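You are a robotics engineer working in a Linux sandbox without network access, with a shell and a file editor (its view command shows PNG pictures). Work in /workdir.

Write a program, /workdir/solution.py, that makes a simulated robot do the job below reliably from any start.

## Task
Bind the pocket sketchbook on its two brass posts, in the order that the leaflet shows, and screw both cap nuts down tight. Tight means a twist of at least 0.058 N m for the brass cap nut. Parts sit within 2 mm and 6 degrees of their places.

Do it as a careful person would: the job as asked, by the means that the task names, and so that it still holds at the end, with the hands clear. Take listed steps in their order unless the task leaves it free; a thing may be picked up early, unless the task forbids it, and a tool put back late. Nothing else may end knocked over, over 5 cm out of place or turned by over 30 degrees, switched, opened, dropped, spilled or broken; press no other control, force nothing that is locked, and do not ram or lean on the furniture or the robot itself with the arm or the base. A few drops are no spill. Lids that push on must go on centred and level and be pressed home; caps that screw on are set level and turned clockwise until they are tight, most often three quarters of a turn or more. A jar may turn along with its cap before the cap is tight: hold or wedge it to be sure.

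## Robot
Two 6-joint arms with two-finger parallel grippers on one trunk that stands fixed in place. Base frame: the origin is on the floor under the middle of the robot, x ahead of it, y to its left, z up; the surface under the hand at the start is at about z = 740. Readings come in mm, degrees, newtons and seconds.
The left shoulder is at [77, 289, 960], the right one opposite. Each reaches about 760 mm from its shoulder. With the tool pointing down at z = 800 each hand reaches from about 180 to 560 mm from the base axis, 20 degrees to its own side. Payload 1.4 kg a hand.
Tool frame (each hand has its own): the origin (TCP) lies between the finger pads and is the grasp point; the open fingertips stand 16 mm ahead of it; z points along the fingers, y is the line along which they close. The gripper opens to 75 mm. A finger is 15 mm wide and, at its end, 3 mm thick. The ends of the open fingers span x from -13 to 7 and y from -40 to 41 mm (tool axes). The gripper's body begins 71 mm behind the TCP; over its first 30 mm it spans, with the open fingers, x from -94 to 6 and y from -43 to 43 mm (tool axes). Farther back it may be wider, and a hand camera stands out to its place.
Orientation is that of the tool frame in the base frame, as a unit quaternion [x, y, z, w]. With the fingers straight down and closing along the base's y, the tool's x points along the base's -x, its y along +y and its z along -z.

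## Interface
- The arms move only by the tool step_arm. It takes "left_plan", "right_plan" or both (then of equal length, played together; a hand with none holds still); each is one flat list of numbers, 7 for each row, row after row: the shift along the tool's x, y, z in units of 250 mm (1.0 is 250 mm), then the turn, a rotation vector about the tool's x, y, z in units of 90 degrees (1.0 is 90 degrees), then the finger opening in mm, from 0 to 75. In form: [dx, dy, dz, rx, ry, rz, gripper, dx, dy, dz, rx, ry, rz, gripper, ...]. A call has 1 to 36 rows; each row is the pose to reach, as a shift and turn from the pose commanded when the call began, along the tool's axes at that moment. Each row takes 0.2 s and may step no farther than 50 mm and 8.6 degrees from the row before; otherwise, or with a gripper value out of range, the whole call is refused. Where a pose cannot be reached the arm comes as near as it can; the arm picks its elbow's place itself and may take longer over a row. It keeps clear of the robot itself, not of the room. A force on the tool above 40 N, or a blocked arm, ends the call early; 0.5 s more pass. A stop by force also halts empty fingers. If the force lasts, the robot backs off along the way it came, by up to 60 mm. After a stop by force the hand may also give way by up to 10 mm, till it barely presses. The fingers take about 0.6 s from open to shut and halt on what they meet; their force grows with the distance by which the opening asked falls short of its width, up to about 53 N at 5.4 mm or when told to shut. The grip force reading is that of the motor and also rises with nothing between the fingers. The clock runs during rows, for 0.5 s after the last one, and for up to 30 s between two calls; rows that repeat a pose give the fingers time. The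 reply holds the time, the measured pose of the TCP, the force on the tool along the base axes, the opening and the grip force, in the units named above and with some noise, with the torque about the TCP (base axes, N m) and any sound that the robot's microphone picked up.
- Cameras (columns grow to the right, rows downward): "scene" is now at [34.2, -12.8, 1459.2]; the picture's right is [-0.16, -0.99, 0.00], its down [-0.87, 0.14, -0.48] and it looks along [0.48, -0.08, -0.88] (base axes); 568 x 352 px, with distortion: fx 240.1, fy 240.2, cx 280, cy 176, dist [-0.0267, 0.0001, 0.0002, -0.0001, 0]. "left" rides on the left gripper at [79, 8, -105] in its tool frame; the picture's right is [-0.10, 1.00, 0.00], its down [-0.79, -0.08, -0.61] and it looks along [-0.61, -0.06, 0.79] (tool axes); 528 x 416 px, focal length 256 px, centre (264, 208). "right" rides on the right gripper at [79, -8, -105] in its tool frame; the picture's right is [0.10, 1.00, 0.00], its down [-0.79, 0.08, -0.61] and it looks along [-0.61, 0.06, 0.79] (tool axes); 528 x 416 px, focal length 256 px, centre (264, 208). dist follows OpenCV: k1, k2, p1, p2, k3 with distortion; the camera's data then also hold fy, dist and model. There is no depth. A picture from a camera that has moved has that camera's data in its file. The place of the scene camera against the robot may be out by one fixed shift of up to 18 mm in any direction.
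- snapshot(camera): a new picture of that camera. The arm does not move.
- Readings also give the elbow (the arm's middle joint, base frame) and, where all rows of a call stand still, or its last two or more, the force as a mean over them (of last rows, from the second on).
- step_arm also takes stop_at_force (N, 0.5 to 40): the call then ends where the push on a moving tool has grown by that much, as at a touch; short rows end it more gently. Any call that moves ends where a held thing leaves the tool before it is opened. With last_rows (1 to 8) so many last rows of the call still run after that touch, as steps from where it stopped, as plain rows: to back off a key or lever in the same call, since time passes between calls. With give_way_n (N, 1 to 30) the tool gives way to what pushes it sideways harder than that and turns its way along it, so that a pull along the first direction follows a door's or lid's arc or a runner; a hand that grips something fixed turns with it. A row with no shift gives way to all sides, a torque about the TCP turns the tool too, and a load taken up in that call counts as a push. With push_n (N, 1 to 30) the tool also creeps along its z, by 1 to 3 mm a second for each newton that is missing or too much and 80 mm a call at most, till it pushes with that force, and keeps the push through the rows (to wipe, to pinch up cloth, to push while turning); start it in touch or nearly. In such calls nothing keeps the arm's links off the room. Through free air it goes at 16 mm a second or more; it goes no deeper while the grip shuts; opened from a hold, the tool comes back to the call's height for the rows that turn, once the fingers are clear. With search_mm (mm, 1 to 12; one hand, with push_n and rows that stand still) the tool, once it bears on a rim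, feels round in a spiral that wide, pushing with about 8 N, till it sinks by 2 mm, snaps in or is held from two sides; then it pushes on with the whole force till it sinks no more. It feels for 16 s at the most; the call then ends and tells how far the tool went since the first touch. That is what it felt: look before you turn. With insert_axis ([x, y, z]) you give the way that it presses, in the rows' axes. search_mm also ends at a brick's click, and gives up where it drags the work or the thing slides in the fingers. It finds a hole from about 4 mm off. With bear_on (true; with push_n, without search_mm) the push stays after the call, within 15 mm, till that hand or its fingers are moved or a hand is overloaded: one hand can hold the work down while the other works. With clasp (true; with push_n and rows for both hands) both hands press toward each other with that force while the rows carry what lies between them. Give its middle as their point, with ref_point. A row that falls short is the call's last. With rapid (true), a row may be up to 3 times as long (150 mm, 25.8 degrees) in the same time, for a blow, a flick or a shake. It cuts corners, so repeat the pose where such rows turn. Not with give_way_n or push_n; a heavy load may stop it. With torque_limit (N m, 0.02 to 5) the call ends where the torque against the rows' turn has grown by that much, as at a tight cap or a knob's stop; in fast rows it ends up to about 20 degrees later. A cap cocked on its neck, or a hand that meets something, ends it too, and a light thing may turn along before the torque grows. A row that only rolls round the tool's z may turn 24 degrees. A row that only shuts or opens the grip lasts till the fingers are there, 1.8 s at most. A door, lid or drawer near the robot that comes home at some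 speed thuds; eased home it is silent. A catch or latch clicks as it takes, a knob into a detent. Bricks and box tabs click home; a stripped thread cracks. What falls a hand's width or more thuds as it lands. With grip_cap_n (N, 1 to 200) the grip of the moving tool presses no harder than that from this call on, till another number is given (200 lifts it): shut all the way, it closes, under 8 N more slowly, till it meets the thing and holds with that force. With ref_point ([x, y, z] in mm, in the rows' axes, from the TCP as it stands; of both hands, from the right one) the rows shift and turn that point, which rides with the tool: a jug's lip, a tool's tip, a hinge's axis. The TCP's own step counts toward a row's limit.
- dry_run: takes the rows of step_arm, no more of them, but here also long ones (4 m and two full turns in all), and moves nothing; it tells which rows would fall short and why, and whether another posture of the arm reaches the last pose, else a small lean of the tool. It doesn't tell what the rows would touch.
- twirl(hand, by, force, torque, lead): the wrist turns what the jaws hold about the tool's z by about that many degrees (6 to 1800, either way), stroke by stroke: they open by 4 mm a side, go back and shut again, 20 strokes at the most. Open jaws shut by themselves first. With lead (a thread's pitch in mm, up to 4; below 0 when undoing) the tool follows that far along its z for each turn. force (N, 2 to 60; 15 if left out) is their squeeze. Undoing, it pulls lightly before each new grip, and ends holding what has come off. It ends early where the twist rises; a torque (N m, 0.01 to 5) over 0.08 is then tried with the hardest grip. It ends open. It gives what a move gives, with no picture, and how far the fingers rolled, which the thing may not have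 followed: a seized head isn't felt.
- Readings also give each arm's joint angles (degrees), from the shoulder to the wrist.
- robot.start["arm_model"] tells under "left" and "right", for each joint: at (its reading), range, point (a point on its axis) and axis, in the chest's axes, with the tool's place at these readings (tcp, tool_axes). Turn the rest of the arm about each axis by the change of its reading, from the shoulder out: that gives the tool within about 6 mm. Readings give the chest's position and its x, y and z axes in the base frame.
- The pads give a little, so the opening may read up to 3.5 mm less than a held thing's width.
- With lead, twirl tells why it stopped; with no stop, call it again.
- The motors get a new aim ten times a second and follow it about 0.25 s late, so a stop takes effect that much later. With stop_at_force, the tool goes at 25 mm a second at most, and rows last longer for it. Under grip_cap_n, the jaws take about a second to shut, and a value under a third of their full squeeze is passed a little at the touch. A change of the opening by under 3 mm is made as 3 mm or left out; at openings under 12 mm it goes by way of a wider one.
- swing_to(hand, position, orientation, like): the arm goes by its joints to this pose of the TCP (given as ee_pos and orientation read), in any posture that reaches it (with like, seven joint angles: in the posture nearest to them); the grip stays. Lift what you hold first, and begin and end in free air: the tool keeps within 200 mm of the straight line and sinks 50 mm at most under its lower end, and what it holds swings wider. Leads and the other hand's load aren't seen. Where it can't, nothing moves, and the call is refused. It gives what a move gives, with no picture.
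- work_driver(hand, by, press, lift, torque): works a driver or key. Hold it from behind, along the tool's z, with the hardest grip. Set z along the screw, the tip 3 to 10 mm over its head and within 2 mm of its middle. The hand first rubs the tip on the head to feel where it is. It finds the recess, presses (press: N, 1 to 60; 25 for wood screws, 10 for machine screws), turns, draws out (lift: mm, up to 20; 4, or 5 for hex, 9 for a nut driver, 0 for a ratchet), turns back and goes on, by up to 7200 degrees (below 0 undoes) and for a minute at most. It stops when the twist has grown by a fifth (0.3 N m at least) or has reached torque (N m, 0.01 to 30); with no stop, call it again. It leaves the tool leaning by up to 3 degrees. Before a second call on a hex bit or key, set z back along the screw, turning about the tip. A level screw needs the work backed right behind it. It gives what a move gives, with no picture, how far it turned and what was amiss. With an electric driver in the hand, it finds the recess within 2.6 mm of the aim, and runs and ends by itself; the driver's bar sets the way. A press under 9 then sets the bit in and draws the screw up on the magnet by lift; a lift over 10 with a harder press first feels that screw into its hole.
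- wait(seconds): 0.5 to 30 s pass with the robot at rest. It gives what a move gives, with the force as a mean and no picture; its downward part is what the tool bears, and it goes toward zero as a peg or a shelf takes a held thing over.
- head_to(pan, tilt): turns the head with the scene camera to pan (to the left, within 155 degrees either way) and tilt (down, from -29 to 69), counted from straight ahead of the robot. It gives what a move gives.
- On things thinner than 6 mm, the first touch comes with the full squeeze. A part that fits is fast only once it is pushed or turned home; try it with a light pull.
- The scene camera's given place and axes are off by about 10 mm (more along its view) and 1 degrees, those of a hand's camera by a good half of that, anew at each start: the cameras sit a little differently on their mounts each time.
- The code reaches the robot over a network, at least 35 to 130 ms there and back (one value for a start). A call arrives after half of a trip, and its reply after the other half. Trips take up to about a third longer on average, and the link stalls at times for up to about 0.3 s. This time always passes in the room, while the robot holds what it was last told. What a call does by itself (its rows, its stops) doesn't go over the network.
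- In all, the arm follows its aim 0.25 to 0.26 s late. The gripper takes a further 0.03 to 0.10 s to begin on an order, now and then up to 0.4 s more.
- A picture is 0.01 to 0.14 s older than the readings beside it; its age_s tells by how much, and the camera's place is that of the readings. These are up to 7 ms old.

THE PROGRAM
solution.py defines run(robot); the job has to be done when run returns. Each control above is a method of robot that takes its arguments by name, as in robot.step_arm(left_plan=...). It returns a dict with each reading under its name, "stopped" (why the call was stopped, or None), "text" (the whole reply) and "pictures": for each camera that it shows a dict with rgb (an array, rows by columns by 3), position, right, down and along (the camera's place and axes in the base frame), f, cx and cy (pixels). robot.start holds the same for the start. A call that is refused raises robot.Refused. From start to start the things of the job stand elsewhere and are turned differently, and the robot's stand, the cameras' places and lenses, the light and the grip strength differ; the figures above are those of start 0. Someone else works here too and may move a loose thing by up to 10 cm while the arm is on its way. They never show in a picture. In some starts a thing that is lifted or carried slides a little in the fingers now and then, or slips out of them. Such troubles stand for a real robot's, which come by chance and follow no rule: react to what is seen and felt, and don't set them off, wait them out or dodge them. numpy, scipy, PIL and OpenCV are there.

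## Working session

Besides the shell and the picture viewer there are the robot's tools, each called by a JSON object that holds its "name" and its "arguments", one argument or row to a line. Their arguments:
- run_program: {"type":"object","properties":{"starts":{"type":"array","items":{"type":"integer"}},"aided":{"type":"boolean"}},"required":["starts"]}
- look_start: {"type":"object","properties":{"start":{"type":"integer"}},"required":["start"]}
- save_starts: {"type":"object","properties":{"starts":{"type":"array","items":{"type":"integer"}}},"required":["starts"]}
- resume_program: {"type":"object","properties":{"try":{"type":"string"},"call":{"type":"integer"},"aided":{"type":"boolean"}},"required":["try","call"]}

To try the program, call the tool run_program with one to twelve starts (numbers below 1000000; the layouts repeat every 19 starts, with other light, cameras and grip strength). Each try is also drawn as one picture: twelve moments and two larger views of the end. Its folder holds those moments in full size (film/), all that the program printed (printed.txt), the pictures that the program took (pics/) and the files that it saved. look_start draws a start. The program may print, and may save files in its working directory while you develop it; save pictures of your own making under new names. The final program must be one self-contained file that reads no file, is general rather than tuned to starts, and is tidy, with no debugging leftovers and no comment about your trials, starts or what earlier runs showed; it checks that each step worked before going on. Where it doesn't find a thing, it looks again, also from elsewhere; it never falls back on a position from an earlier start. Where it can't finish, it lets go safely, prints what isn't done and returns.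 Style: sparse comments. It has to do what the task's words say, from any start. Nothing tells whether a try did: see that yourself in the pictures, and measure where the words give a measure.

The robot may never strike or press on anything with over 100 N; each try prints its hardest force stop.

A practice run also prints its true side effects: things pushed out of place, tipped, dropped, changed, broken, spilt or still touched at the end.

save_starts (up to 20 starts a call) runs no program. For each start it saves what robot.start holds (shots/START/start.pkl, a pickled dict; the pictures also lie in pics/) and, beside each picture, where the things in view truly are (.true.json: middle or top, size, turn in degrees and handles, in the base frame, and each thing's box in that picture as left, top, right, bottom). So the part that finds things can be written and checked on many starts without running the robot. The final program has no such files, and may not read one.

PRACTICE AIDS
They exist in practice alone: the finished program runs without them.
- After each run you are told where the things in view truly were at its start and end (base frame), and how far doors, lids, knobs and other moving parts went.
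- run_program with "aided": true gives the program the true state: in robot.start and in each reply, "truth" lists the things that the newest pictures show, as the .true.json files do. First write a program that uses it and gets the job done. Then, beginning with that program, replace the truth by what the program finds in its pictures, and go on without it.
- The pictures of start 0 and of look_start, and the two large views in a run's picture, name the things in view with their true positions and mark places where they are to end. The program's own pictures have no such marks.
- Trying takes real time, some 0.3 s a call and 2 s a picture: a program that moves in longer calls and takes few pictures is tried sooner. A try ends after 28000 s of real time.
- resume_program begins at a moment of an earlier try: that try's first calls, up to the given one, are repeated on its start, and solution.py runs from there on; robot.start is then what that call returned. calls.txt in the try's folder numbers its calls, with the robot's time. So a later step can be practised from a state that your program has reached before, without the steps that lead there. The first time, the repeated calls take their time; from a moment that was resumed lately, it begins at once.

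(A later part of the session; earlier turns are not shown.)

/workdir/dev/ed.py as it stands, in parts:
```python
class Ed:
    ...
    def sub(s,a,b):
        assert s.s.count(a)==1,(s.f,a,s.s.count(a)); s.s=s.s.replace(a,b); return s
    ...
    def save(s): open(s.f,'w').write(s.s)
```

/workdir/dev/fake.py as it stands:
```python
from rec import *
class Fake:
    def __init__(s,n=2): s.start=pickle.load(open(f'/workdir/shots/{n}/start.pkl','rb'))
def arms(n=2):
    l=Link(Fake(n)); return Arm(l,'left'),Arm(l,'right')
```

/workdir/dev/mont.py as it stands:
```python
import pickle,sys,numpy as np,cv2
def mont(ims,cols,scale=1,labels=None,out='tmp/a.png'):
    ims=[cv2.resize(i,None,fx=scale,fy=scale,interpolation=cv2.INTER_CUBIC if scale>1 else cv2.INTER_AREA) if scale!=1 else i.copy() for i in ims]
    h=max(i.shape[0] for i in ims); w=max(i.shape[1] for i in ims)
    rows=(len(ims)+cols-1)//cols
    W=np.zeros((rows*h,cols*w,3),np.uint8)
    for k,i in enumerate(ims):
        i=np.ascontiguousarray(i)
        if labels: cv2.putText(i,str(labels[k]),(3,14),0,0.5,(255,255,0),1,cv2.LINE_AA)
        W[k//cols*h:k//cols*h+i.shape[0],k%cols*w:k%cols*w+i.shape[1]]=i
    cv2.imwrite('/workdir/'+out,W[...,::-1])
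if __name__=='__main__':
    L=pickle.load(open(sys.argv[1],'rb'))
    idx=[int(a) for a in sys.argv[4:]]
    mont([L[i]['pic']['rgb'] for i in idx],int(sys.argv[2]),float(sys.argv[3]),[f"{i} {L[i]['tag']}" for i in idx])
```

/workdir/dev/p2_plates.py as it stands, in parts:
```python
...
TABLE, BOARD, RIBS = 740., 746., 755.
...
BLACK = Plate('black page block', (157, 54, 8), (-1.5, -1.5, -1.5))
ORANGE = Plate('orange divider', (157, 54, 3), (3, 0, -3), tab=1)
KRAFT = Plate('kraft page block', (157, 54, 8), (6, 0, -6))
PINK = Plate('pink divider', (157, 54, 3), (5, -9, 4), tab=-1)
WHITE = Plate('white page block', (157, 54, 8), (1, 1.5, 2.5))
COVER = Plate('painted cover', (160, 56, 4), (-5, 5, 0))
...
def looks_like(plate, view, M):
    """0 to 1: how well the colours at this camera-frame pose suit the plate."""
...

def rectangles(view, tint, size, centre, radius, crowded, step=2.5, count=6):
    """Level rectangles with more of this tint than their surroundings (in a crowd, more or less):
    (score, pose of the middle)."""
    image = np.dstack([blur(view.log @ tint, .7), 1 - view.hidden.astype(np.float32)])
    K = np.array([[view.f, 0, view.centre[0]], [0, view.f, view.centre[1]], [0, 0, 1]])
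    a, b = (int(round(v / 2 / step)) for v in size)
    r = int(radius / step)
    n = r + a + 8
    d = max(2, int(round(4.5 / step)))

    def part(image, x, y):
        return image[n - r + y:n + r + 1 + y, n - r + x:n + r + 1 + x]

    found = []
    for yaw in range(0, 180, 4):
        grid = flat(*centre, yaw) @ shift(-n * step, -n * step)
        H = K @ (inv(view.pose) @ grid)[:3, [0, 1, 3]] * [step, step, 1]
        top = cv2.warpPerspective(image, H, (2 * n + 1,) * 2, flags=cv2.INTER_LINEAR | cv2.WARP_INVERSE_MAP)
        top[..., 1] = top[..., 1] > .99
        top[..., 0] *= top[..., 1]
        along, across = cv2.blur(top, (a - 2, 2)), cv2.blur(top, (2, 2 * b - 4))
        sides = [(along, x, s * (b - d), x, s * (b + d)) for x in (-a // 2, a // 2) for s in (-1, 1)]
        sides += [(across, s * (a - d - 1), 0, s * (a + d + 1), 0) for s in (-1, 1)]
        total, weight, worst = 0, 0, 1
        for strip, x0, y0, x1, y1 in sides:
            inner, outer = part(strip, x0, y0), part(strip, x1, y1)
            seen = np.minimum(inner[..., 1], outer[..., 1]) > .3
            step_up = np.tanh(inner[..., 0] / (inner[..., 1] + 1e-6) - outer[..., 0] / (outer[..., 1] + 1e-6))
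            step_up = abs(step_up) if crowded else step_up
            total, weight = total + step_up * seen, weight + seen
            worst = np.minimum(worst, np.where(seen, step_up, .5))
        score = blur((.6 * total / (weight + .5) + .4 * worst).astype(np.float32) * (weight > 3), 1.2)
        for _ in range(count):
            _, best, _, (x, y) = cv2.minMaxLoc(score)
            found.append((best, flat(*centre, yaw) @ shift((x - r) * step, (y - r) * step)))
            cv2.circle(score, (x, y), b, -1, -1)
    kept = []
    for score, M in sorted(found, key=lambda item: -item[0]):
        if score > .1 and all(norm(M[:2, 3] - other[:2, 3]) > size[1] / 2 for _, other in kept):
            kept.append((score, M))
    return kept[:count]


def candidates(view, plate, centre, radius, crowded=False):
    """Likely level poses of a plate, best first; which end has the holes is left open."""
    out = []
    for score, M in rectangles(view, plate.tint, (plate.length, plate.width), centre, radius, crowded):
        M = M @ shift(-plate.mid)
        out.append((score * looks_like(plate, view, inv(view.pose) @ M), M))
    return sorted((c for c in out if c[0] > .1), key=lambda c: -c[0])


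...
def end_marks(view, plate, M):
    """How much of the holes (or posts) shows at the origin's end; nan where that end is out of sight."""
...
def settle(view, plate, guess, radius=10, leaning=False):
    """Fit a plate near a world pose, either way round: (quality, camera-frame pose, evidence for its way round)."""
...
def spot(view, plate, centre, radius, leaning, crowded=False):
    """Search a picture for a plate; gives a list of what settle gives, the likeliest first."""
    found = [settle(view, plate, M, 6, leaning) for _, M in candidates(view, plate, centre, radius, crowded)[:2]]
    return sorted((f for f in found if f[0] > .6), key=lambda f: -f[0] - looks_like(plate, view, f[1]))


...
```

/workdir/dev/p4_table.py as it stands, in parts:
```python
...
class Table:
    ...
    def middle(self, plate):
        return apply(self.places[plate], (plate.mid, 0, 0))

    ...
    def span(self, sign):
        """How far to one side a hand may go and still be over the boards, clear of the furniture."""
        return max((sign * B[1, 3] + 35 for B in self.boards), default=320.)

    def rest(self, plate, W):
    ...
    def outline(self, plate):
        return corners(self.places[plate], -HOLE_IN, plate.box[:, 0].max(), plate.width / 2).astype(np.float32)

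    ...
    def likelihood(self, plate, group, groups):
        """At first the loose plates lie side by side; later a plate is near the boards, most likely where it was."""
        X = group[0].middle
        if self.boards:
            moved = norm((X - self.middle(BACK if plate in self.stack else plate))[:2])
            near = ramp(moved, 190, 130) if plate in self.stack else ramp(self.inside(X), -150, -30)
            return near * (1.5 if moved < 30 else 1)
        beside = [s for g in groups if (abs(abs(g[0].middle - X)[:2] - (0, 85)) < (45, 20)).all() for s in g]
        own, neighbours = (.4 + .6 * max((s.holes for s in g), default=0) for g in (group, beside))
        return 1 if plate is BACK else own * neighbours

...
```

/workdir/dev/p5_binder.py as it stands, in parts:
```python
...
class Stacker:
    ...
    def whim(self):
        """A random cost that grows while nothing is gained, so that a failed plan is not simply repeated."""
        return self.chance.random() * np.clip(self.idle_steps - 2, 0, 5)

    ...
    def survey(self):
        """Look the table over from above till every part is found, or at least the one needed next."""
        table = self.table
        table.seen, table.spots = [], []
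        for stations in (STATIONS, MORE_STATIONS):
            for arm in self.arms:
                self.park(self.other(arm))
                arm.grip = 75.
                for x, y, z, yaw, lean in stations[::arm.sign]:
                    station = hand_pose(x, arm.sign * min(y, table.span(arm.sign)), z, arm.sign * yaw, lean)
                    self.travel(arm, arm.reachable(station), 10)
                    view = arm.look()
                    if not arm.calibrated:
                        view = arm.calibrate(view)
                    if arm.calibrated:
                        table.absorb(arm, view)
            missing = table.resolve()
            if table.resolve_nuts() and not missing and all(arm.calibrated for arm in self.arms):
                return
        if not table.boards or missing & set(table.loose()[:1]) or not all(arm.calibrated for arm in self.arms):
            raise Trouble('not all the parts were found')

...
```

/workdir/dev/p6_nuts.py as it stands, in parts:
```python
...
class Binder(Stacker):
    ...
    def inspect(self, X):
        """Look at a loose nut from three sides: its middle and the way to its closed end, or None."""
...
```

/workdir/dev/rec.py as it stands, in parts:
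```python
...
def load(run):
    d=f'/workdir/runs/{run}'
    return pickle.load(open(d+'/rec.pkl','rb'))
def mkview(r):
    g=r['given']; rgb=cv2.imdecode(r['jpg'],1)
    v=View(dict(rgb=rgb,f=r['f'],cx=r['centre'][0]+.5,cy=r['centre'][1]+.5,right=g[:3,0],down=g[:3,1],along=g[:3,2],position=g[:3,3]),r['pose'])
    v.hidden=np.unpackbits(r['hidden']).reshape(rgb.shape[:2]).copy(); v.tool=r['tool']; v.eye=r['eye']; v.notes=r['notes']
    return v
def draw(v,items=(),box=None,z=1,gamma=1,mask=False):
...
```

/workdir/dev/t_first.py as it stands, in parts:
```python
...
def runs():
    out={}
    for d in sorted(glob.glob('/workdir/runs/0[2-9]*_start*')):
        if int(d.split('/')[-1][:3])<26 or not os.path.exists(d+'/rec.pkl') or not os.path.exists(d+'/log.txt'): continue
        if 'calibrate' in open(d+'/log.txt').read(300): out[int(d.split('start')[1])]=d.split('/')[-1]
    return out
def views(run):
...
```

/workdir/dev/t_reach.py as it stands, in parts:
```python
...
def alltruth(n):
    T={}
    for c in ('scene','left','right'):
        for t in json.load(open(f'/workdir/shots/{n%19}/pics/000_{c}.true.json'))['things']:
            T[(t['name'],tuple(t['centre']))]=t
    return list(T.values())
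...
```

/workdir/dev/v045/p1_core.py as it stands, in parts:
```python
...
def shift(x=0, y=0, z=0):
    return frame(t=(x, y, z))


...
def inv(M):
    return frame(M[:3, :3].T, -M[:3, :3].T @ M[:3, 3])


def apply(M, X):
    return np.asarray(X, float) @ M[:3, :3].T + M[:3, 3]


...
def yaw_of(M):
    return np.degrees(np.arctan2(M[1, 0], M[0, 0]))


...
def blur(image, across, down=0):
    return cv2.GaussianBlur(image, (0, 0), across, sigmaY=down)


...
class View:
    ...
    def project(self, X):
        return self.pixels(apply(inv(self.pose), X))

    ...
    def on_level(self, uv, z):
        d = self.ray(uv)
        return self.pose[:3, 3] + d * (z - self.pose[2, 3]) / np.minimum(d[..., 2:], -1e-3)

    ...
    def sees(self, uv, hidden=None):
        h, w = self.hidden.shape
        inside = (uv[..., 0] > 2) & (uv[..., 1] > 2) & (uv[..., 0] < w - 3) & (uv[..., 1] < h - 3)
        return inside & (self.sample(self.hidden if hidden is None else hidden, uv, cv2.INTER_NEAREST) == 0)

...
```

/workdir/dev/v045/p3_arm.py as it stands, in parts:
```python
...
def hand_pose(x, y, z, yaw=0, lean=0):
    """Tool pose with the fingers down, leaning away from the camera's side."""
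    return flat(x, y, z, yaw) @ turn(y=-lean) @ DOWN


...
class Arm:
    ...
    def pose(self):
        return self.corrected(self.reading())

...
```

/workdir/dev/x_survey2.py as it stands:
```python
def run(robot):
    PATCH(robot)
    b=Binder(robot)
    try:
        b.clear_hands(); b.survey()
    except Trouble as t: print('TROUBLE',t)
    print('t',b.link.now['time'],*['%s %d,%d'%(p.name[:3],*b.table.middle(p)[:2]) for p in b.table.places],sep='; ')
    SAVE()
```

{"name": "run_program", "arguments": {
  "starts": [12,31,92,107,50,82]
}}

```text
start 12: the program ran to its end; ended at 51 s after 21 calls; force stops 0; side effects: none; picture: runs/048_start12/film.png
truly, at the start (base frame, mm): sketchbook back middle [565.0, -42.0, 762.0], turned 144.0 degrees; black page block middle [581.0, -415.0, 759.0], turned 0.0 degrees; orange divider middle [563.0, 255.0, 756.0], turned -2.0 degrees; kraft page block middle [562.0, 340.0, 759.0], turned -2.0 degrees; pink divider middle [586.0, -330.0, 756.0], turned 0.0 degrees; white page block middle [584.0, -245.0, 759.0], turned 180.0 degrees; painted cover middle [556.0, 170.0, 757.0], turned -2.0 degrees; brass cap nut middle [396.0, 213.0, 752.0], turned 97.0 degrees; brass cap nut middle [522.0, -176.0, 746.0], turned 169.0 degrees; pages board middle [552.0, -330.0, 747.0], turned -90.0 degrees; cover board middle [529.0, 257.0, 747.0], turned -92.0 degrees
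truly, at the end (base frame, mm): sketchbook back middle [565.0, -42.0, 762.0], turned 144.0 degrees; black page block middle [581.0, -415.0, 759.0], turned 0.0 degrees; orange divider middle [563.0, 255.0, 756.0], turned -2.0 degrees; kraft page block middle [562.0, 340.0, 759.0], turned -2.0 degrees; pink divider middle [586.0, -330.0, 756.0], turned 0.0 degrees; white page block middle [584.0, -245.0, 759.0], turned 180.0 degrees; painted cover middle [556.0, 170.0, 757.0], turned -2.0 degrees; brass cap nut middle [396.0, 213.0, 752.0], turned 97.0 degrees; brass cap nut middle [522.0, -176.0, 746.0], turned 169.0 degrees; cover board middle [529.0, 257.0, 747.0], turned -92.0 degrees; pages board middle [552.0, -330.0, 747.0], turned -90.0 degrees
t; 50.7; ora 555,249; pai 550,165; bac 568,-44; kra 564,334; pin 594,-304; whi 557,-260; bla 589,-388

start 31: the program ran to its end; ended at 47 s after 21 calls; force stops 0; side effects: none; picture: runs/048_start31/film.png
truly, at the start (base frame, mm): sketchbook back middle [565.0, -42.0, 762.0], turned 144.0 degrees; black page block middle [581.0, -415.0, 759.0], turned 0.0 degrees; orange divider middle [563.0, 255.0, 756.0], turned -2.0 degrees; kraft page block middle [562.0, 340.0, 759.0], turned -2.0 degrees; pink divider middle [586.0, -330.0, 756.0], turned 0.0 degrees; white page block middle [584.0, -245.0, 759.0], turned 180.0 degrees; painted cover middle [556.0, 170.0, 757.0], turned -2.0 degrees; brass cap nut middle [396.0, 213.0, 752.0], turned 97.0 degrees; brass cap nut middle [522.0, -176.0, 746.0], turned 169.0 degrees; cover board middle [529.0, 257.0, 747.0], turned -92.0 degrees; pages board middle [552.0, -330.0, 747.0], turned -90.0 degrees
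truly, at the end (base frame, mm): sketchbook back middle [565.0, -42.0, 762.0], turned 144.0 degrees; black page block middle [581.0, -415.0, 759.0], turned 0.0 degrees; orange divider middle [563.0, 255.0, 756.0], turned -2.0 degrees; kraft page block middle [562.0, 340.0, 759.0], turned -2.0 degrees; pink divider middle [586.0, -330.0, 756.0], turned 0.0 degrees; white page block middle [584.0, -245.0, 759.0], turned 180.0 degrees; painted cover middle [556.0, 170.0, 757.0], turned -2.0 degrees; brass cap nut middle [396.0, 213.0, 752.0], turned 97.0 degrees; pages board middle [552.0, -330.0, 747.0], turned -90.0 degrees; cover board middle [529.0, 257.0, 747.0], turned -92.0 degrees
t; 47.3; bac 566,-41; ora 549,251; whi 565,-248; kra 544,336; bla 551,-412; pai 535,168; pin 563,-332

start 92: the program ran to its end; ended at 103 s after 43 calls; force stops 0; side effects: none; picture: runs/048_start92/film.png
truly, at the start (base frame, mm): sketchbook back middle [548.0, -117.0, 762.0], turned 131.0 degrees; black page block middle [531.0, -465.0, 759.0], turned 0.0 degrees; orange divider middle [550.0, 184.0, 756.0], turned 2.0 degrees; kraft page block middle [543.0, 269.0, 759.0], turned 2.0 degrees; pink divider middle [536.0, -380.0, 756.0], turned 0.0 degrees; white page block middle [534.0, -295.0, 759.0], turned 180.0 degrees; painted cover middle [549.0, 99.0, 757.0], turned 2.0 degrees; brass cap nut middle [393.0, 141.0, 752.0], turned -39.0 degrees; brass cap nut middle [529.0, -222.0, 746.0], turned 89.0 degrees; pages board middle [502.0, -380.0, 747.0], turned -90.0 degrees; cover board middle [516.0, 184.0, 747.0], turned -88.0 degrees
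truly, at the end (base frame, mm): sketchbook back middle [548.0, -117.0, 762.0], turned 131.0 degrees; black page block middle [531.0, -465.0, 759.0], turned 0.0 degrees; orange divider middle [550.0, 184.0, 756.0], turned 2.0 degrees; kraft page block middle [543.0, 269.0, 759.0], turned 2.0 degrees; pink divider middle [536.0, -380.0, 756.0], turned 0.0 degrees; white page block middle [534.0, -295.0, 759.0], turned 180.0 degrees; painted cover middle [549.0, 99.0, 757.0], turned 2.0 degrees; brass cap nut middle [393.0, 141.0, 752.0], turned -39.0 degrees; pages board middle [502.0, -380.0, 747.0], turned -90.0 degrees; cover board middle [516.0, 184.0, 747.0], turned -88.0 degrees
TROUBLE not all the parts were found
t; 103.2; whi 531,-318; pin 531,-403; bac 550,-137; pai 549,89; kra 546,259; ora 546,174

start 107: the program ran to its end; ended at 106 s after 44 calls; force stops 0; side effects: none; picture: runs/048_start107/film.png
truly, at the start (base frame, mm): sketchbook back middle [565.0, -42.0, 762.0], turned 144.0 degrees; black page block middle [581.0, -415.0, 759.0], turned 0.0 degrees; orange divider middle [563.0, 255.0, 756.0], turned -2.0 degrees; kraft page block middle [562.0, 340.0, 759.0], turned -2.0 degrees; pink divider middle [586.0, -330.0, 756.0], turned 0.0 degrees; white page block middle [584.0, -245.0, 759.0], turned 180.0 degrees; painted cover middle [556.0, 170.0, 757.0], turned -2.0 degrees; brass cap nut middle [396.0, 213.0, 752.0], turned 97.0 degrees; brass cap nut middle [522.0, -176.0, 746.0], turned 169.0 degrees; pages board middle [552.0, -330.0, 747.0], turned -90.0 degrees; cover board middle [529.0, 257.0, 747.0], turned -92.0 degrees
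truly, at the end (base frame, mm): sketchbook back middle [565.0, -42.0, 762.0], turned 144.0 degrees; black page block middle [581.0, -415.0, 759.0], turned 0.0 degrees; orange divider middle [563.0, 255.0, 756.0], turned -2.0 degrees; kraft page block middle [562.0, 340.0, 759.0], turned -2.0 degrees; pink divider middle [586.0, -330.0, 756.0], turned 0.0 degrees; white page block middle [584.0, -245.0, 759.0], turned 180.0 degrees; painted cover middle [556.0, 170.0, 757.0], turned -2.0 degrees; brass cap nut middle [396.0, 213.0, 752.0], turned 97.0 degrees; brass cap nut middle [522.0, -176.0, 746.0], turned 169.0 degrees; pages board middle [552.0, -330.0, 747.0], turned -90.0 degrees; cover board middle [529.0, 257.0, 747.0], turned -92.0 degrees
t; 105.5; pin 571,-319; whi 574,-235; bla 575,-405; ora 562,252; bac 560,-38; pai 551,168; kra 548,337

start 50: the program ran to its end; ended at 48 s after 21 calls; force stops 0; side effects: none; picture: runs/048_start50/film.png
truly, at the start (base frame, mm): sketchbook back middle [565.0, -42.0, 762.0], turned 144.0 degrees; black page block middle [581.0, -415.0, 759.0], turned 0.0 degrees; orange divider middle [563.0, 255.0, 756.0], turned -2.0 degrees; kraft page block middle [562.0, 340.0, 759.0], turned -2.0 degrees; pink divider middle [586.0, -330.0, 756.0], turned 0.0 degrees; white page block middle [584.0, -245.0, 759.0], turned 180.0 degrees; painted cover middle [556.0, 170.0, 757.0], turned -2.0 degrees; brass cap nut middle [396.0, 213.0, 752.0], turned 97.0 degrees; brass cap nut middle [522.0, -176.0, 746.0], turned 169.0 degrees; cover board middle [529.0, 257.0, 747.0], turned -92.0 degrees; pages board middle [552.0, -330.0, 747.0], turned -90.0 degrees
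truly, at the end (base frame, mm): sketchbook back middle [565.0, -42.0, 762.0], turned 144.0 degrees; black page block middle [581.0, -415.0, 759.0], turned 0.0 degrees; orange divider middle [563.0, 255.0, 756.0], turned -2.0 degrees; kraft page block middle [562.0, 340.0, 759.0], turned -2.0 degrees; pink divider middle [586.0, -330.0, 756.0], turned 0.0 degrees; white page block middle [584.0, -245.0, 759.0], turned 180.0 degrees; painted cover middle [556.0, 170.0, 757.0], turned -2.0 degrees; brass cap nut middle [396.0, 213.0, 752.0], turned 97.0 degrees; brass cap nut middle [522.0, -176.0, 746.0], turned 169.0 degrees; pages board middle [552.0, -330.0, 747.0], turned -90.0 degrees; cover board middle [529.0, 257.0, 747.0], turned -92.0 degrees
t; 48.0; pin 570,-312; whi 571,-228; ora 548,252; kra 546,337; bac 568,-40; pai 537,168; bla 559,-397

start 82: the program ran to its end; ended at 51 s after 21 calls; force stops 0; side effects: none; picture: runs/048_start82/film.png
truly, at the start (base frame, mm): sketchbook back middle [530.0, 15.0, 762.0], turned -122.0 degrees; black page block middle [531.0, -365.0, 759.0], turned 0.0 degrees; orange divider middle [511.0, 292.0, 756.0], turned 0.0 degrees; kraft page block middle [506.0, 377.0, 759.0], turned 0.0 degrees; pink divider middle [536.0, -280.0, 756.0], turned 0.0 degrees; white page block middle [534.0, -195.0, 759.0], turned -180.0 degrees; painted cover middle [506.0, 207.0, 757.0], turned 0.0 degrees; brass cap nut middle [397.0, 342.0, 752.0], turned 98.0 degrees; brass cap nut middle [414.0, -149.0, 749.0], turned 148.0 degrees; cover board middle [477.0, 292.0, 747.0], turned -90.0 degrees; pages board middle [502.0, -280.0, 747.0], turned -90.0 degrees
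truly, at the end (base frame, mm): sketchbook back middle [530.0, 15.0, 762.0], turned -122.0 degrees; black page block middle [531.0, -365.0, 759.0], turned 0.0 degrees; orange divider middle [511.0, 292.0, 756.0], turned 0.0 degrees; kraft page block middle [506.0, 377.0, 759.0], turned 0.0 degrees; pink divider middle [536.0, -280.0, 756.0], turned 0.0 degrees; white page block middle [534.0, -195.0, 759.0], turned -180.0 degrees; painted cover middle [506.0, 207.0, 757.0], turned 0.0 degrees; brass cap nut middle [397.0, 342.0, 752.0], turned 98.0 degrees; brass cap nut middle [414.0, -149.0, 749.0], turned 148.0 degrees; pages board middle [502.0, -280.0, 747.0], turned -90.0 degrees; cover board middle [477.0, 292.0, 747.0], turned -90.0 degrees
t; 51.2; bla 523,-380; pin 527,-297; bac 526,0; whi 528,-214; pai 504,192; ora 509,292; kra 510,377
```

```bash
cd /workdir/dev; cat ../runs/048_start92/log.txt | grep -v level | cut -c1-150; cat rec.py; python3 rec.py 048_start92 3 1 7 8 15 16 17 18
```

```text
p0 c4 calibrate left 0.96 [-2.   -1.88 12.39 -0.26  0.14  0.17]
p5 c14 calibrate right 0.97 [-2.27  1.9   0.26 -0.06 -0.52 -0.41]
p7 c17 skew right [ -1.25 -25.43   0.  ]
p9 c21   found white page block [ 532. -314.  764.] 0.86 0.05
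p9 c21   found pink divider [ 533. -399.  759.] 0.82 0.38
p9 c21   found back [ 546. -133.  743.] 0.91 0.5
p9 c21   found painted cover [550.  86. 761.] 0.84 0.48
p9 c21   found kraft page block [545. 266. 764.] 0.8 0.45
p9 c21   found orange divider [544. 182. 759.] 0.81 0.74
p9 c21 nuts 1.30@399,134 0.53@523,-241 0.15@383,441 0.08@387,386 0.08@274,67 0.08@303,-190
p19 c43   found white page block [ 532. -319.  763.] 0.93 0.05
p19 c43   found pink divider [ 532. -404.  758.] 0.92 0.38
p19 c43   found back [ 551. -137.  744.] 0.95 0.5
p19 c43   found orange divider [546. 175. 759.] 0.93 0.75
p19 c43   found painted cover [549.  89. 759.] 0.93 0.48
p19 c43   found kraft page block [546. 259. 764.] 0.91 0.45
p19 c43 nuts 2.79@396,134 1.39@521,-247 0.18@383,441 0.14@387,386 0.14@238,325 0.13@247,-45
import sys; sys.path.insert(0,'/workdir/dev')
import devhooks,pickle,glob,importlib,os
for _f in sorted(glob.glob('/workdir/dev/p[0-9]_*.py')): globals().update({k:v for k,v in vars(importlib.import_module(os.path.basename(_f)[:-3])).items() if not k.startswith('__')})
from mont import mont
def load(run):
    d=f'/workdir/runs/{run}'
    return pickle.load(open(d+'/rec.pkl','rb'))
def mkview(r):
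    g=r['given']; rgb=cv2.imdecode(r['jpg'],1)
    v=View(dict(rgb=rgb,f=r['f'],cx=r['centre'][0]+.5,cy=r['centre'][1]+.5,right=g[:3,0],down=g[:3,1],along=g[:3,2],position=g[:3,3]),r['pose'])
    v.hidden=np.unpackbits(r['hidden']).reshape(rgb.shape[:2]).copy(); v.tool=r['tool']; v.eye=r['eye']; v.notes=r['notes']
    return v
def draw(v,items=(),box=None,z=1,gamma=1,mask=False):
    x0,y0,x1,y1=box or (0,0,528,416)
    im=((v.rgb/255)**gamma*255).astype(np.uint8)
    if mask: im[cv2.morphologyEx(v.hidden,cv2.MORPH_GRADIENT,np.ones((2,2),np.uint8))>0]=(0,0,255)
    im=cv2.resize(im[y0:y1,x0:x1],None,fx=z,fy=z,interpolation=cv2.INTER_CUBIC)
    for it in items:
        M,model=it[:2]; found=it[2] if len(it)>2 else None
        rows=model(M) if callable(model) else model
        uv=v.pixels(apply(M,rows[:,:3]))
        for i,u in enumerate(uv):
            c=(255,0,255) if found is None else (0,255,0) if found[i]==1 else (255,0,0) if found[i]==0 else None
            if c: cv2.circle(im,tuple((((u-[x0,y0]+.5)*z-.5)*4).round().astype(int).tolist()),3 if z>2 else 2,c,-1,cv2.LINE_AA,2)
    return im
if __name__=='__main__':
    R=load(sys.argv[1]); cols=int(sys.argv[2]); z=float(sys.argv[3]); a=sys.argv[4:]
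    box=None
    if ',' in a[0]: box=[int(k) for k in a[0].split(',')]; a=a[1:]
    idx=[j for k in a for j in (range(int(k.split('-')[0]),int(k.split('-')[1])+1) if '-' in k else [int(k)])]
    ims=[]
    for i in idx:
        v=mkview(R[i]); ims.append(draw(v,[(k['M'],k['rows'],k.get('found')) for t,k in v.notes if 'rows' in k],box,z,.8))
    mont(ims,cols,1,idx)
```

View /workdir/tmp/a.png

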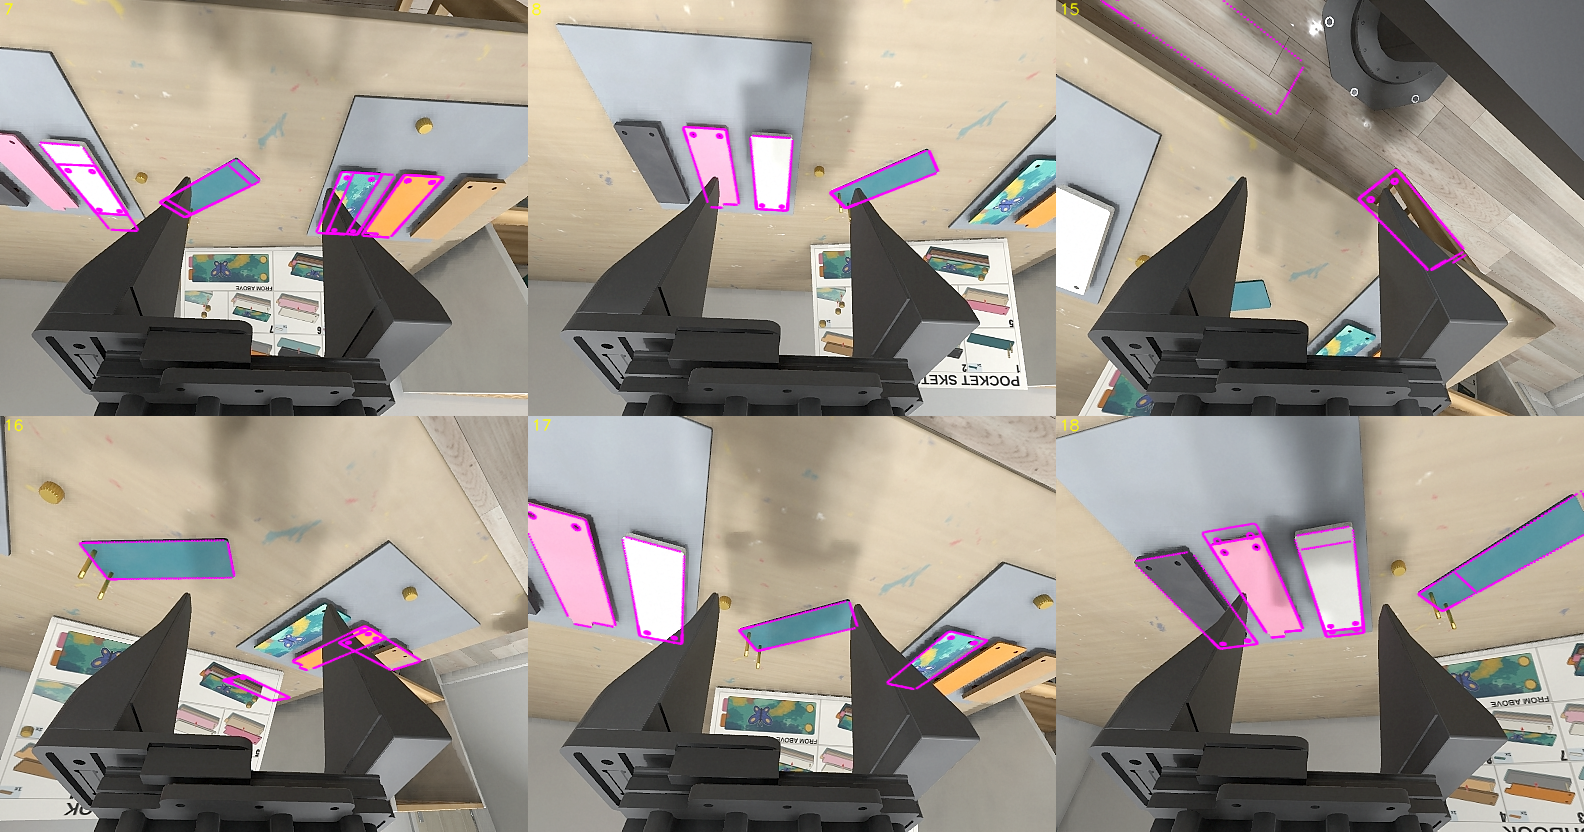

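```bash
cd /workdir/dev; cat > /tmp/q.py <<'EOF'
import sys; sys.path.insert(0,'/workdir/dev')
from rec import *
R=load('048_start92'); ims=[]
for i in (8,9,18,19):
    v=mkview(R[i]); centre=v.on_level((v.centre[0], v.centre[1] - 70), RIBS)[:2]
    print(i,'centre',centre.round(),'cam',v.pose[:3,3].round())
    it=[]
    for sc,M in rectangles(v,BLACK.tint,(157,54),(*centre,763),270,False):
        N=M@shift(-BLACK.mid); lk=looks_like(BLACK,v,inv(v.pose)@N)
        print('  rect %.2f like %.2f'%(sc,lk),M[:2,3].round(),round(yaw_of(M)), end=' ')
        if lk*sc>.05:
            q,K,way=settle(v,BLACK,N,6); print('-> q %.2f'%q,apply(v.pose@K,(BLACK.mid,0,0)).round(),'marks',end_marks(v,BLACK,K),end=''); it+=[(K,BLACK.model)]
        it+=[(inv(v.pose)@N,BLACK.outline[::2],np.ones(999))]
        print()
    ims.append(draw(v,it,None,1.5,.8,True))
mont(ims,2,1,(8,9,18,19))
EOF
python3 /tmp/q.py
```

```text
8 centre [ 462. -289.] cam [ 244. -304. 1028.]
  rect 0.64 like 0.00 [ 520. -149.] 132 
  rect 0.45 like 0.70 [ 517. -456.] 24 -> q 0.21 [ 524. -458.  766.] marks 0.7
  rect 0.43 like 0.21 [ 383. -298.] 152 -> q 0.07 [ 376. -292.  762.] marks 0.2
  rect 0.41 like 0.94 [ 577. -459.] 32 -> q 0.27 [ 573. -453.  772.] marks nan
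  rect 0.38 like 0.72 [ 547. -461.] 156 -> q 0.29 [ 562. -469.  750.] marks 0.3333333333333333
  rect 0.37 like 0.26 [559.  55.] 32 -> q 0.06 [560.  66. 780.] marks 0.3333333333333333
9 centre [ 313. -312.] cam [ 190. -327. 1055.]
  rect 0.71 like 0.74 [ 264. -554.] 92 -> q 0.69 [ 262. -538.  784.] marks 0.4666666666666667
  rect 0.66 like 0.51 [ 229. -495.] 132 -> q 0.34 [ 233. -505.  755.] marks 0.5333333333333333
  rect 0.65 like 0.61 [ 264. -518.] 104 -> q 0.53 [ 266. -519.  751.] marks 0.6333333333333333
  rect 0.52 like 0.48 [ 265. -484.] 68 -> q 0.25 [ 273. -490.  773.] marks 0.3333333333333333
  rect 0.49 like 0.75 [ 192. -250.] 104 -> q 0.30 [ 189. -243.  752.] marks 0.4
  rect 0.48 like 0.06 [300.  -4.] 36 
18 centre [ 484. -329.] cam [ 318. -299.  966.]
  rect 0.63 like 0.00 [ 513. -156.] 132 
  rect 0.51 like 0.99 [ 520. -488.] 172 -> q 0.87 [ 514. -458.  791.] marks nan
  rect 0.47 like 0.74 [ 420. -323.] 144 -> q 0.15 [ 424. -325.  747.] marks 0.6333333333333333
  rect 0.45 like 0.52 [ 443. -289.] 20 -> q 0.12 [ 442. -292.  747.] marks 0.16666666666666666
  rect 0.42 like 0.77 [ 405. -301.] 172 -> q 0.14 [ 407. -308.  772.] marks nan
  rect 0.42 like 0.73 [ 447. -334.] 144 -> q 0.14 [ 444. -331.  742.] marks 0.36666666666666664
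19 centre [ 259. -314.] cam [ 194. -315. 1004.]
  rect 0.71 like 0.74 [ 259. -529.] 92 -> q 0.68 [ 262. -529.  745.] marks 0.5666666666666667
  rect 0.69 like 0.62 [ 259. -499.] 104 -> q 0.59 [ 262. -499.  751.] marks 0.6666666666666666
  rect 0.63 like 0.47 [ 260. -457.] 68 -> q 0.39 [ 265. -447.  763.] marks 0.4
  rect 0.57 like 0.02 [257. -88.] 88 
  rect 0.49 like 0.79 [ 178. -276.] 92 -> q 0.46 [ 181. -274.  766.] marks 0.4117647058823529
  rect 0.49 like 0.28 [ 226. -163.] 48 -> q 0.30 [ 220. -166.  757.] marks 0.5333333333333333
```

View /workdir/tmp/a.png

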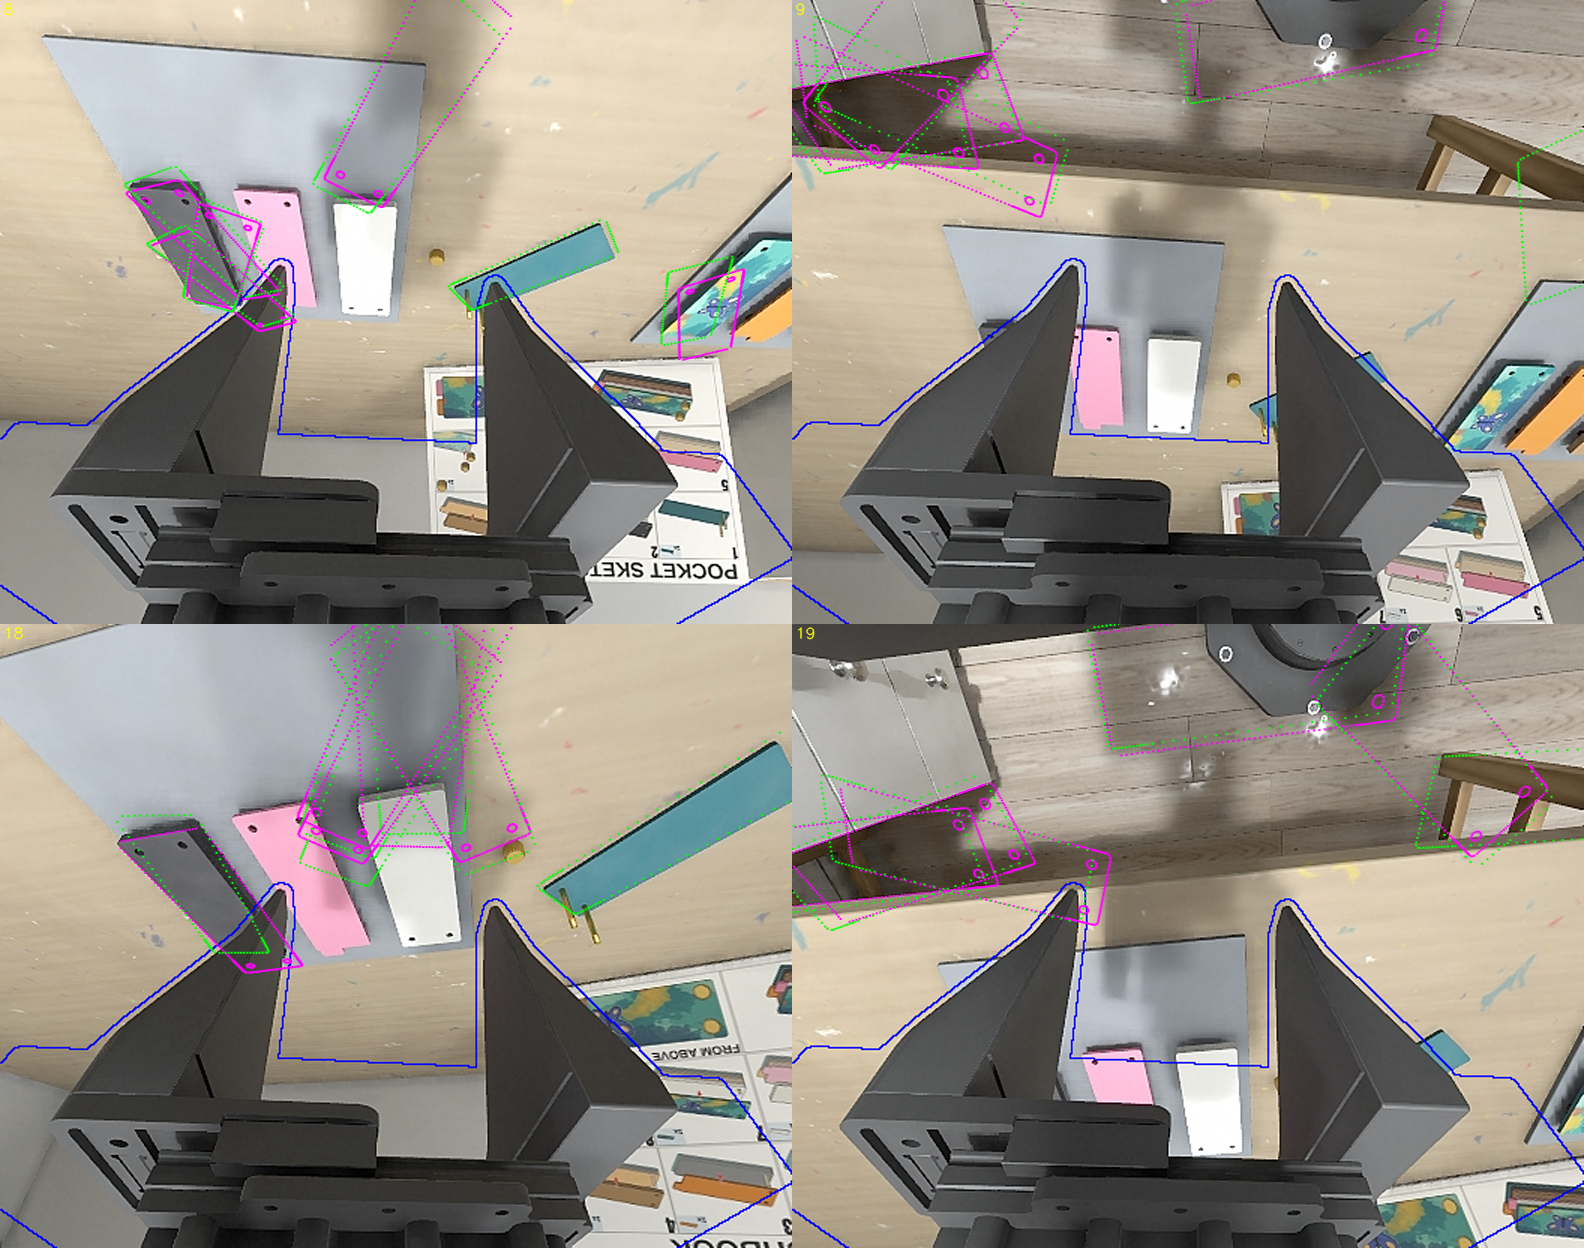

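```bash
cd /workdir/dev; cat > t_black.py <<'EOF'
from fake import *
from t_reach import alltruth
import t_first,p2_plates,inspect,sys
from multiprocessing import Pool
cv2.setNumThreads(1)
src=inspect.getsource(p2_plates.rectangles)
def variant(*subs):
    s=src
    for a,b in subs: assert a in s,a; s=s.replace(a,b)
    g=dict(vars(p2_plates)); exec(s,g); return g['rectangles']
V={'now':variant(),
 'out+1':variant(('s * (b + d))','s * (b + d + 1))'),('s * (a + d + 1)','s * (a + d + 2)')),
 'out+2':variant(('s * (b + d))','s * (b + d + 2))'),('s * (a + d + 1)','s * (a + d + 3)')),
}
def one(a):
    n,run=a; tr={t['name']:np.array(t['centre']) for t in alltruth(n)}; out=[]
    for k,r in enumerate(t_first.views(run)[:8]):
        v=mkview(r); centre=v.on_level((v.centre[0], v.centre[1] - 70), RIBS)[:2]
        for plate in (BLACK,KRAFT,PINK,WHITE,ORANGE,COVER):
            if plate.name not in tr or plate is not BLACK and n%3: continue
            X=tr[plate.name]; uv=v.project(X+np.array([(x,0,0) for x in (-60,-30,0,30,60)]))
            if v.sees(uv).mean()<.7 or abs(X[:2]-centre).max()>250: continue
            for lab,f in V.items():
                p2_plates.rectangles=f
                F=spot(v,plate,(*centre,RIBS+plate.thick),270,False)
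                g=[(q,np.nan_to_num(end_marks(v,plate,M))) for q,M,_ in F if (abs((apply(v.pose@M,(plate.mid,0,0))-X)[:2])<(40,48)).all()]
                out.append((plate.name,lab,n,k,bool(g),max([m for _,m in g],default=0)>.75,len(F)-len(g)))
    return out
if __name__=='__main__':
    with Pool(2) as p: O=sum(p.map(one,list(t_first.runs().items()),1),[])
    pickle.dump(O,open('/workdir/tmp/black.pkl','wb'))
    for name in sorted({o[0] for o in O}):
        for lab in V:
            a=[o for o in O if o[:2]==(name,lab)]; N={o[2] for o in a}
            print(name[:5],lab,'views',len(a),'found',sum(o[4] for o in a),'proved',sum(o[5] for o in a),'false',sum(o[6] for o in a),'starts',len(N),'none',sorted(N-{o[2] for o in a if o[4]}),'unproved',sorted(N-{o[2] for o in a if o[5]}))
EOF
time python3 t_black.py
```

```text
black now views 115 found 107 proved 91 false 3 starts 71 none [92, 93] unproved [3, 22, 41, 92, 93, 98]
black out+1 views 115 found 110 proved 93 false 3 starts 71 none [] unproved [3, 22, 41, 82, 98]
black out+2 views 115 found 110 proved 95 false 3 starts 71 none [] unproved [3, 22, 41, 98, 100]
kraft now views 45 found 41 proved 33 false 38 starts 21 none [84] unproved [15, 51, 84, 108]
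kraft out+1 views 45 found 42 proved 34 false 37 starts 21 none [84] unproved [15, 51, 84, 108]
kraft out+2 views 45 found 42 proved 34 false 33 starts 21 none [84] unproved [15, 51, 84, 108]
orang now views 56 found 56 proved 44 false 25 starts 21 none [] unproved [27]
orang out+1 views 56 found 56 proved 46 false 27 starts 21 none [] unproved []
orang out+2 views 56 found 56 proved 44 false 22 starts 21 none [] unproved []
paint now views 66 found 65 proved 57 false 9 starts 20 none [] unproved []
paint out+1 views 66 found 63 proved 46 false 8 starts 20 none [] unproved []
paint out+2 views 66 found 63 proved 45 false 7 starts 20 none [] unproved []
pink  now views 54 found 54 proved 46 false 5 starts 21 none [] unproved [12, 96]
pink  out+1 views 54 found 54 proved 46 false 5 starts 21 none [] unproved [12, 96]
pink  out+2 views 54 found 54 proved 46 false 5 starts 21 none [] unproved [12, 96]
white now views 59 found 59 proved 51 false 7 starts 21 none [] unproved [12]
white out+1 views 59 found 59 proved 50 false 5 starts 21 none [] unproved [12]
white out+2 views 59 found 59 proved 50 false 6 starts 21 none [] unproved [12]
real	2m59.912s
user	5m39.134s
sys	0m0.934s
```

View /workdir/runs/048_start92/film.png

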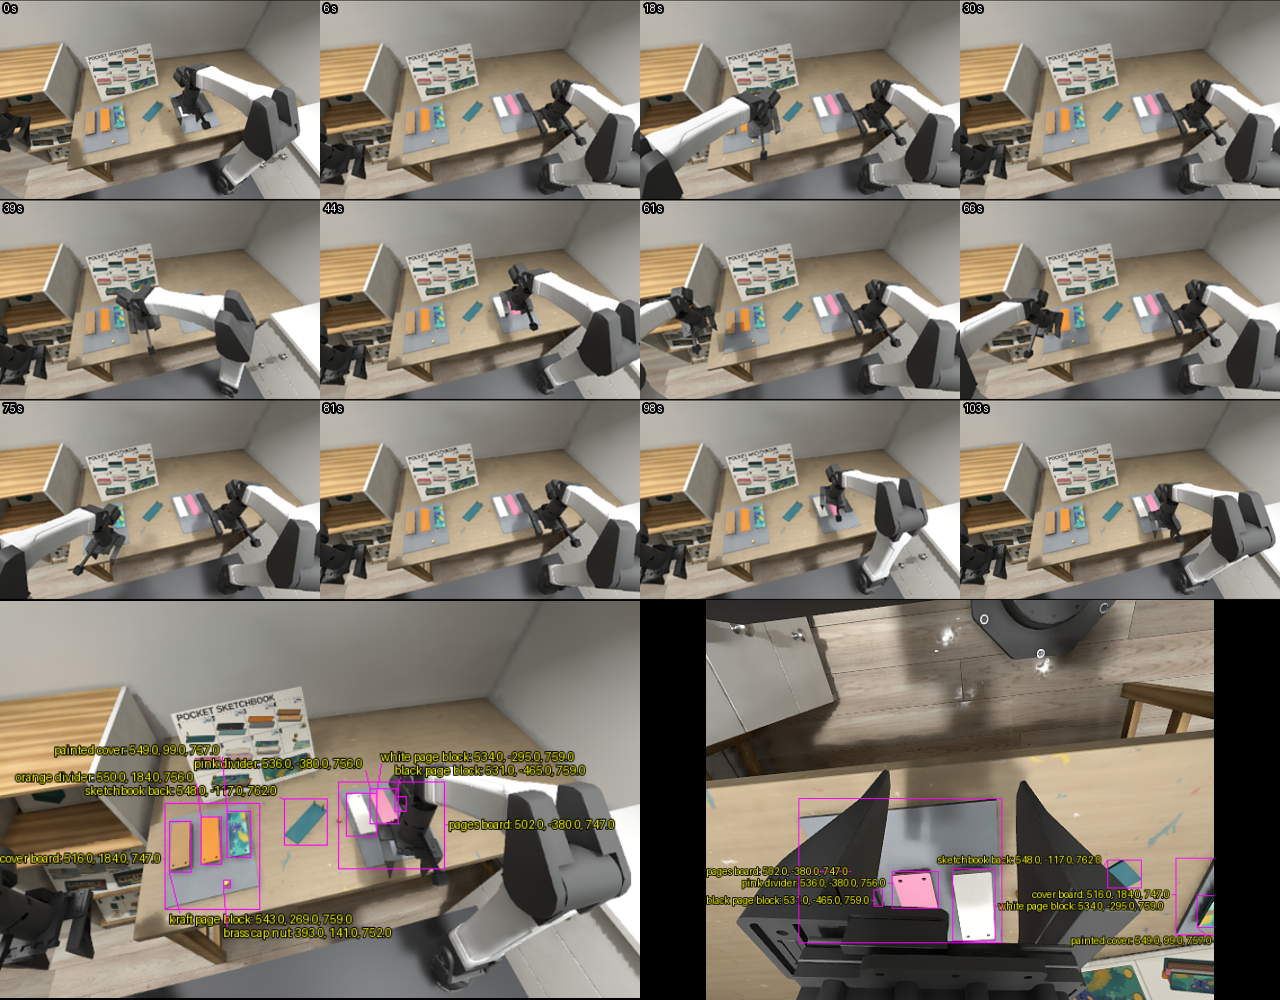

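```bash
cd /workdir/dev; grep -n "rectangles(" p*.py; cat > /tmp/e.py <<'EOF'
import sys; sys.path.insert(0,'/workdir/dev')
from ed import Ed
e=Ed('p2_plates.py')
e.sub('''def rectangles(view, tint, size, centre, radius, crowded, step=2.5, count=6):
    """Level rectangles with more of this tint than their surroundings (in a crowd, more or less):
    (score, pose of the middle)."""
    image = np.dstack([blur(view.log @ tint, .7), 1 - view.hidden.astype(np.float32)])
''','''def rectangles(view, plate, centre, radius, crowded, step=2.5, count=6):
    """Level rectangles with more of a plate's tint than their surroundings (in a crowd, more or less):
    (score, pose of the middle)."""
    image = np.dstack([blur(view.log @ plate.tint, .7), 1 - view.hidden.astype(np.float32)])
''')
e.sub("for v in size)","for v in (plate.length, plate.width))")
e.sub('''    d = max(2, int(round(4.5 / step)))
''','''    inset, outset = 2, 2 + int(plate.thick / 2 / step)
''')
e.sub("s * (b - d), x, s * (b + d))","s * (b - inset), x, s * (b + outset))")
e.sub("s * (a - d - 1), 0, s * (a + d + 1), 0)","s * (a - inset - 1), 0, s * (a + outset + 1), 0)")
e.sub("> size[1] / 2 for","> plate.width / 2 for")
e.sub("rectangles(view, plate.tint, (plate.length, plate.width), centre, radius, crowded)","rectangles(view, plate, centre, radius, crowded)")
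e.save()
e=Ed('p4_table.py')
e.sub('''        return max((sign * B[1, 3] + 35 for B in self.boards), default=320.)
''','''        if self.boards:
            return max(sign * B[1, 3] + 35 for B in self.boards)
        return max([320.] + [sign * self.middle(plate)[1] - 20 for plate in self.places])
''')
e.save()
e=Ed('p5_binder.py')
e.sub('''                    station = hand_pose(x, arm.sign * min(y, table.span(arm.sign)), z, arm.sign * yaw, lean)
''','''                    y = min(y, table.span(arm.sign)) - 10 * self.whim()
                    station = hand_pose(x + 6 * self.whim(), arm.sign * y, z, arm.sign * yaw, lean)
''')
e.save()
EOF
python3 /tmp/e.py; grep -n "A random cost" -B1 -A2 p5_binder.py; (time python3 t_first.py | cut -c1-100; python3 t_first5.py) > /tmp/first5.txt 2>&1 &
sleep 1; cd ..; python3 dev/build.py dev/x_survey2.py
```

```text
p2_plates.py:87:def rectangles(view, tint, size, centre, radius, crowded, step=2.5, count=6):
p2_plates.py:133:    for score, M in rectangles(view, plate.tint, (plate.length, plate.width), centre, radius, crowded):
29-    def whim(self):
30:        """A random cost that grows while nothing is gained, so that a failed plan is not simply repeated."""
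31-        return self.chance.random() * np.clip(self.idle_steps - 2, 0, 5)
32-
2095 lines
```

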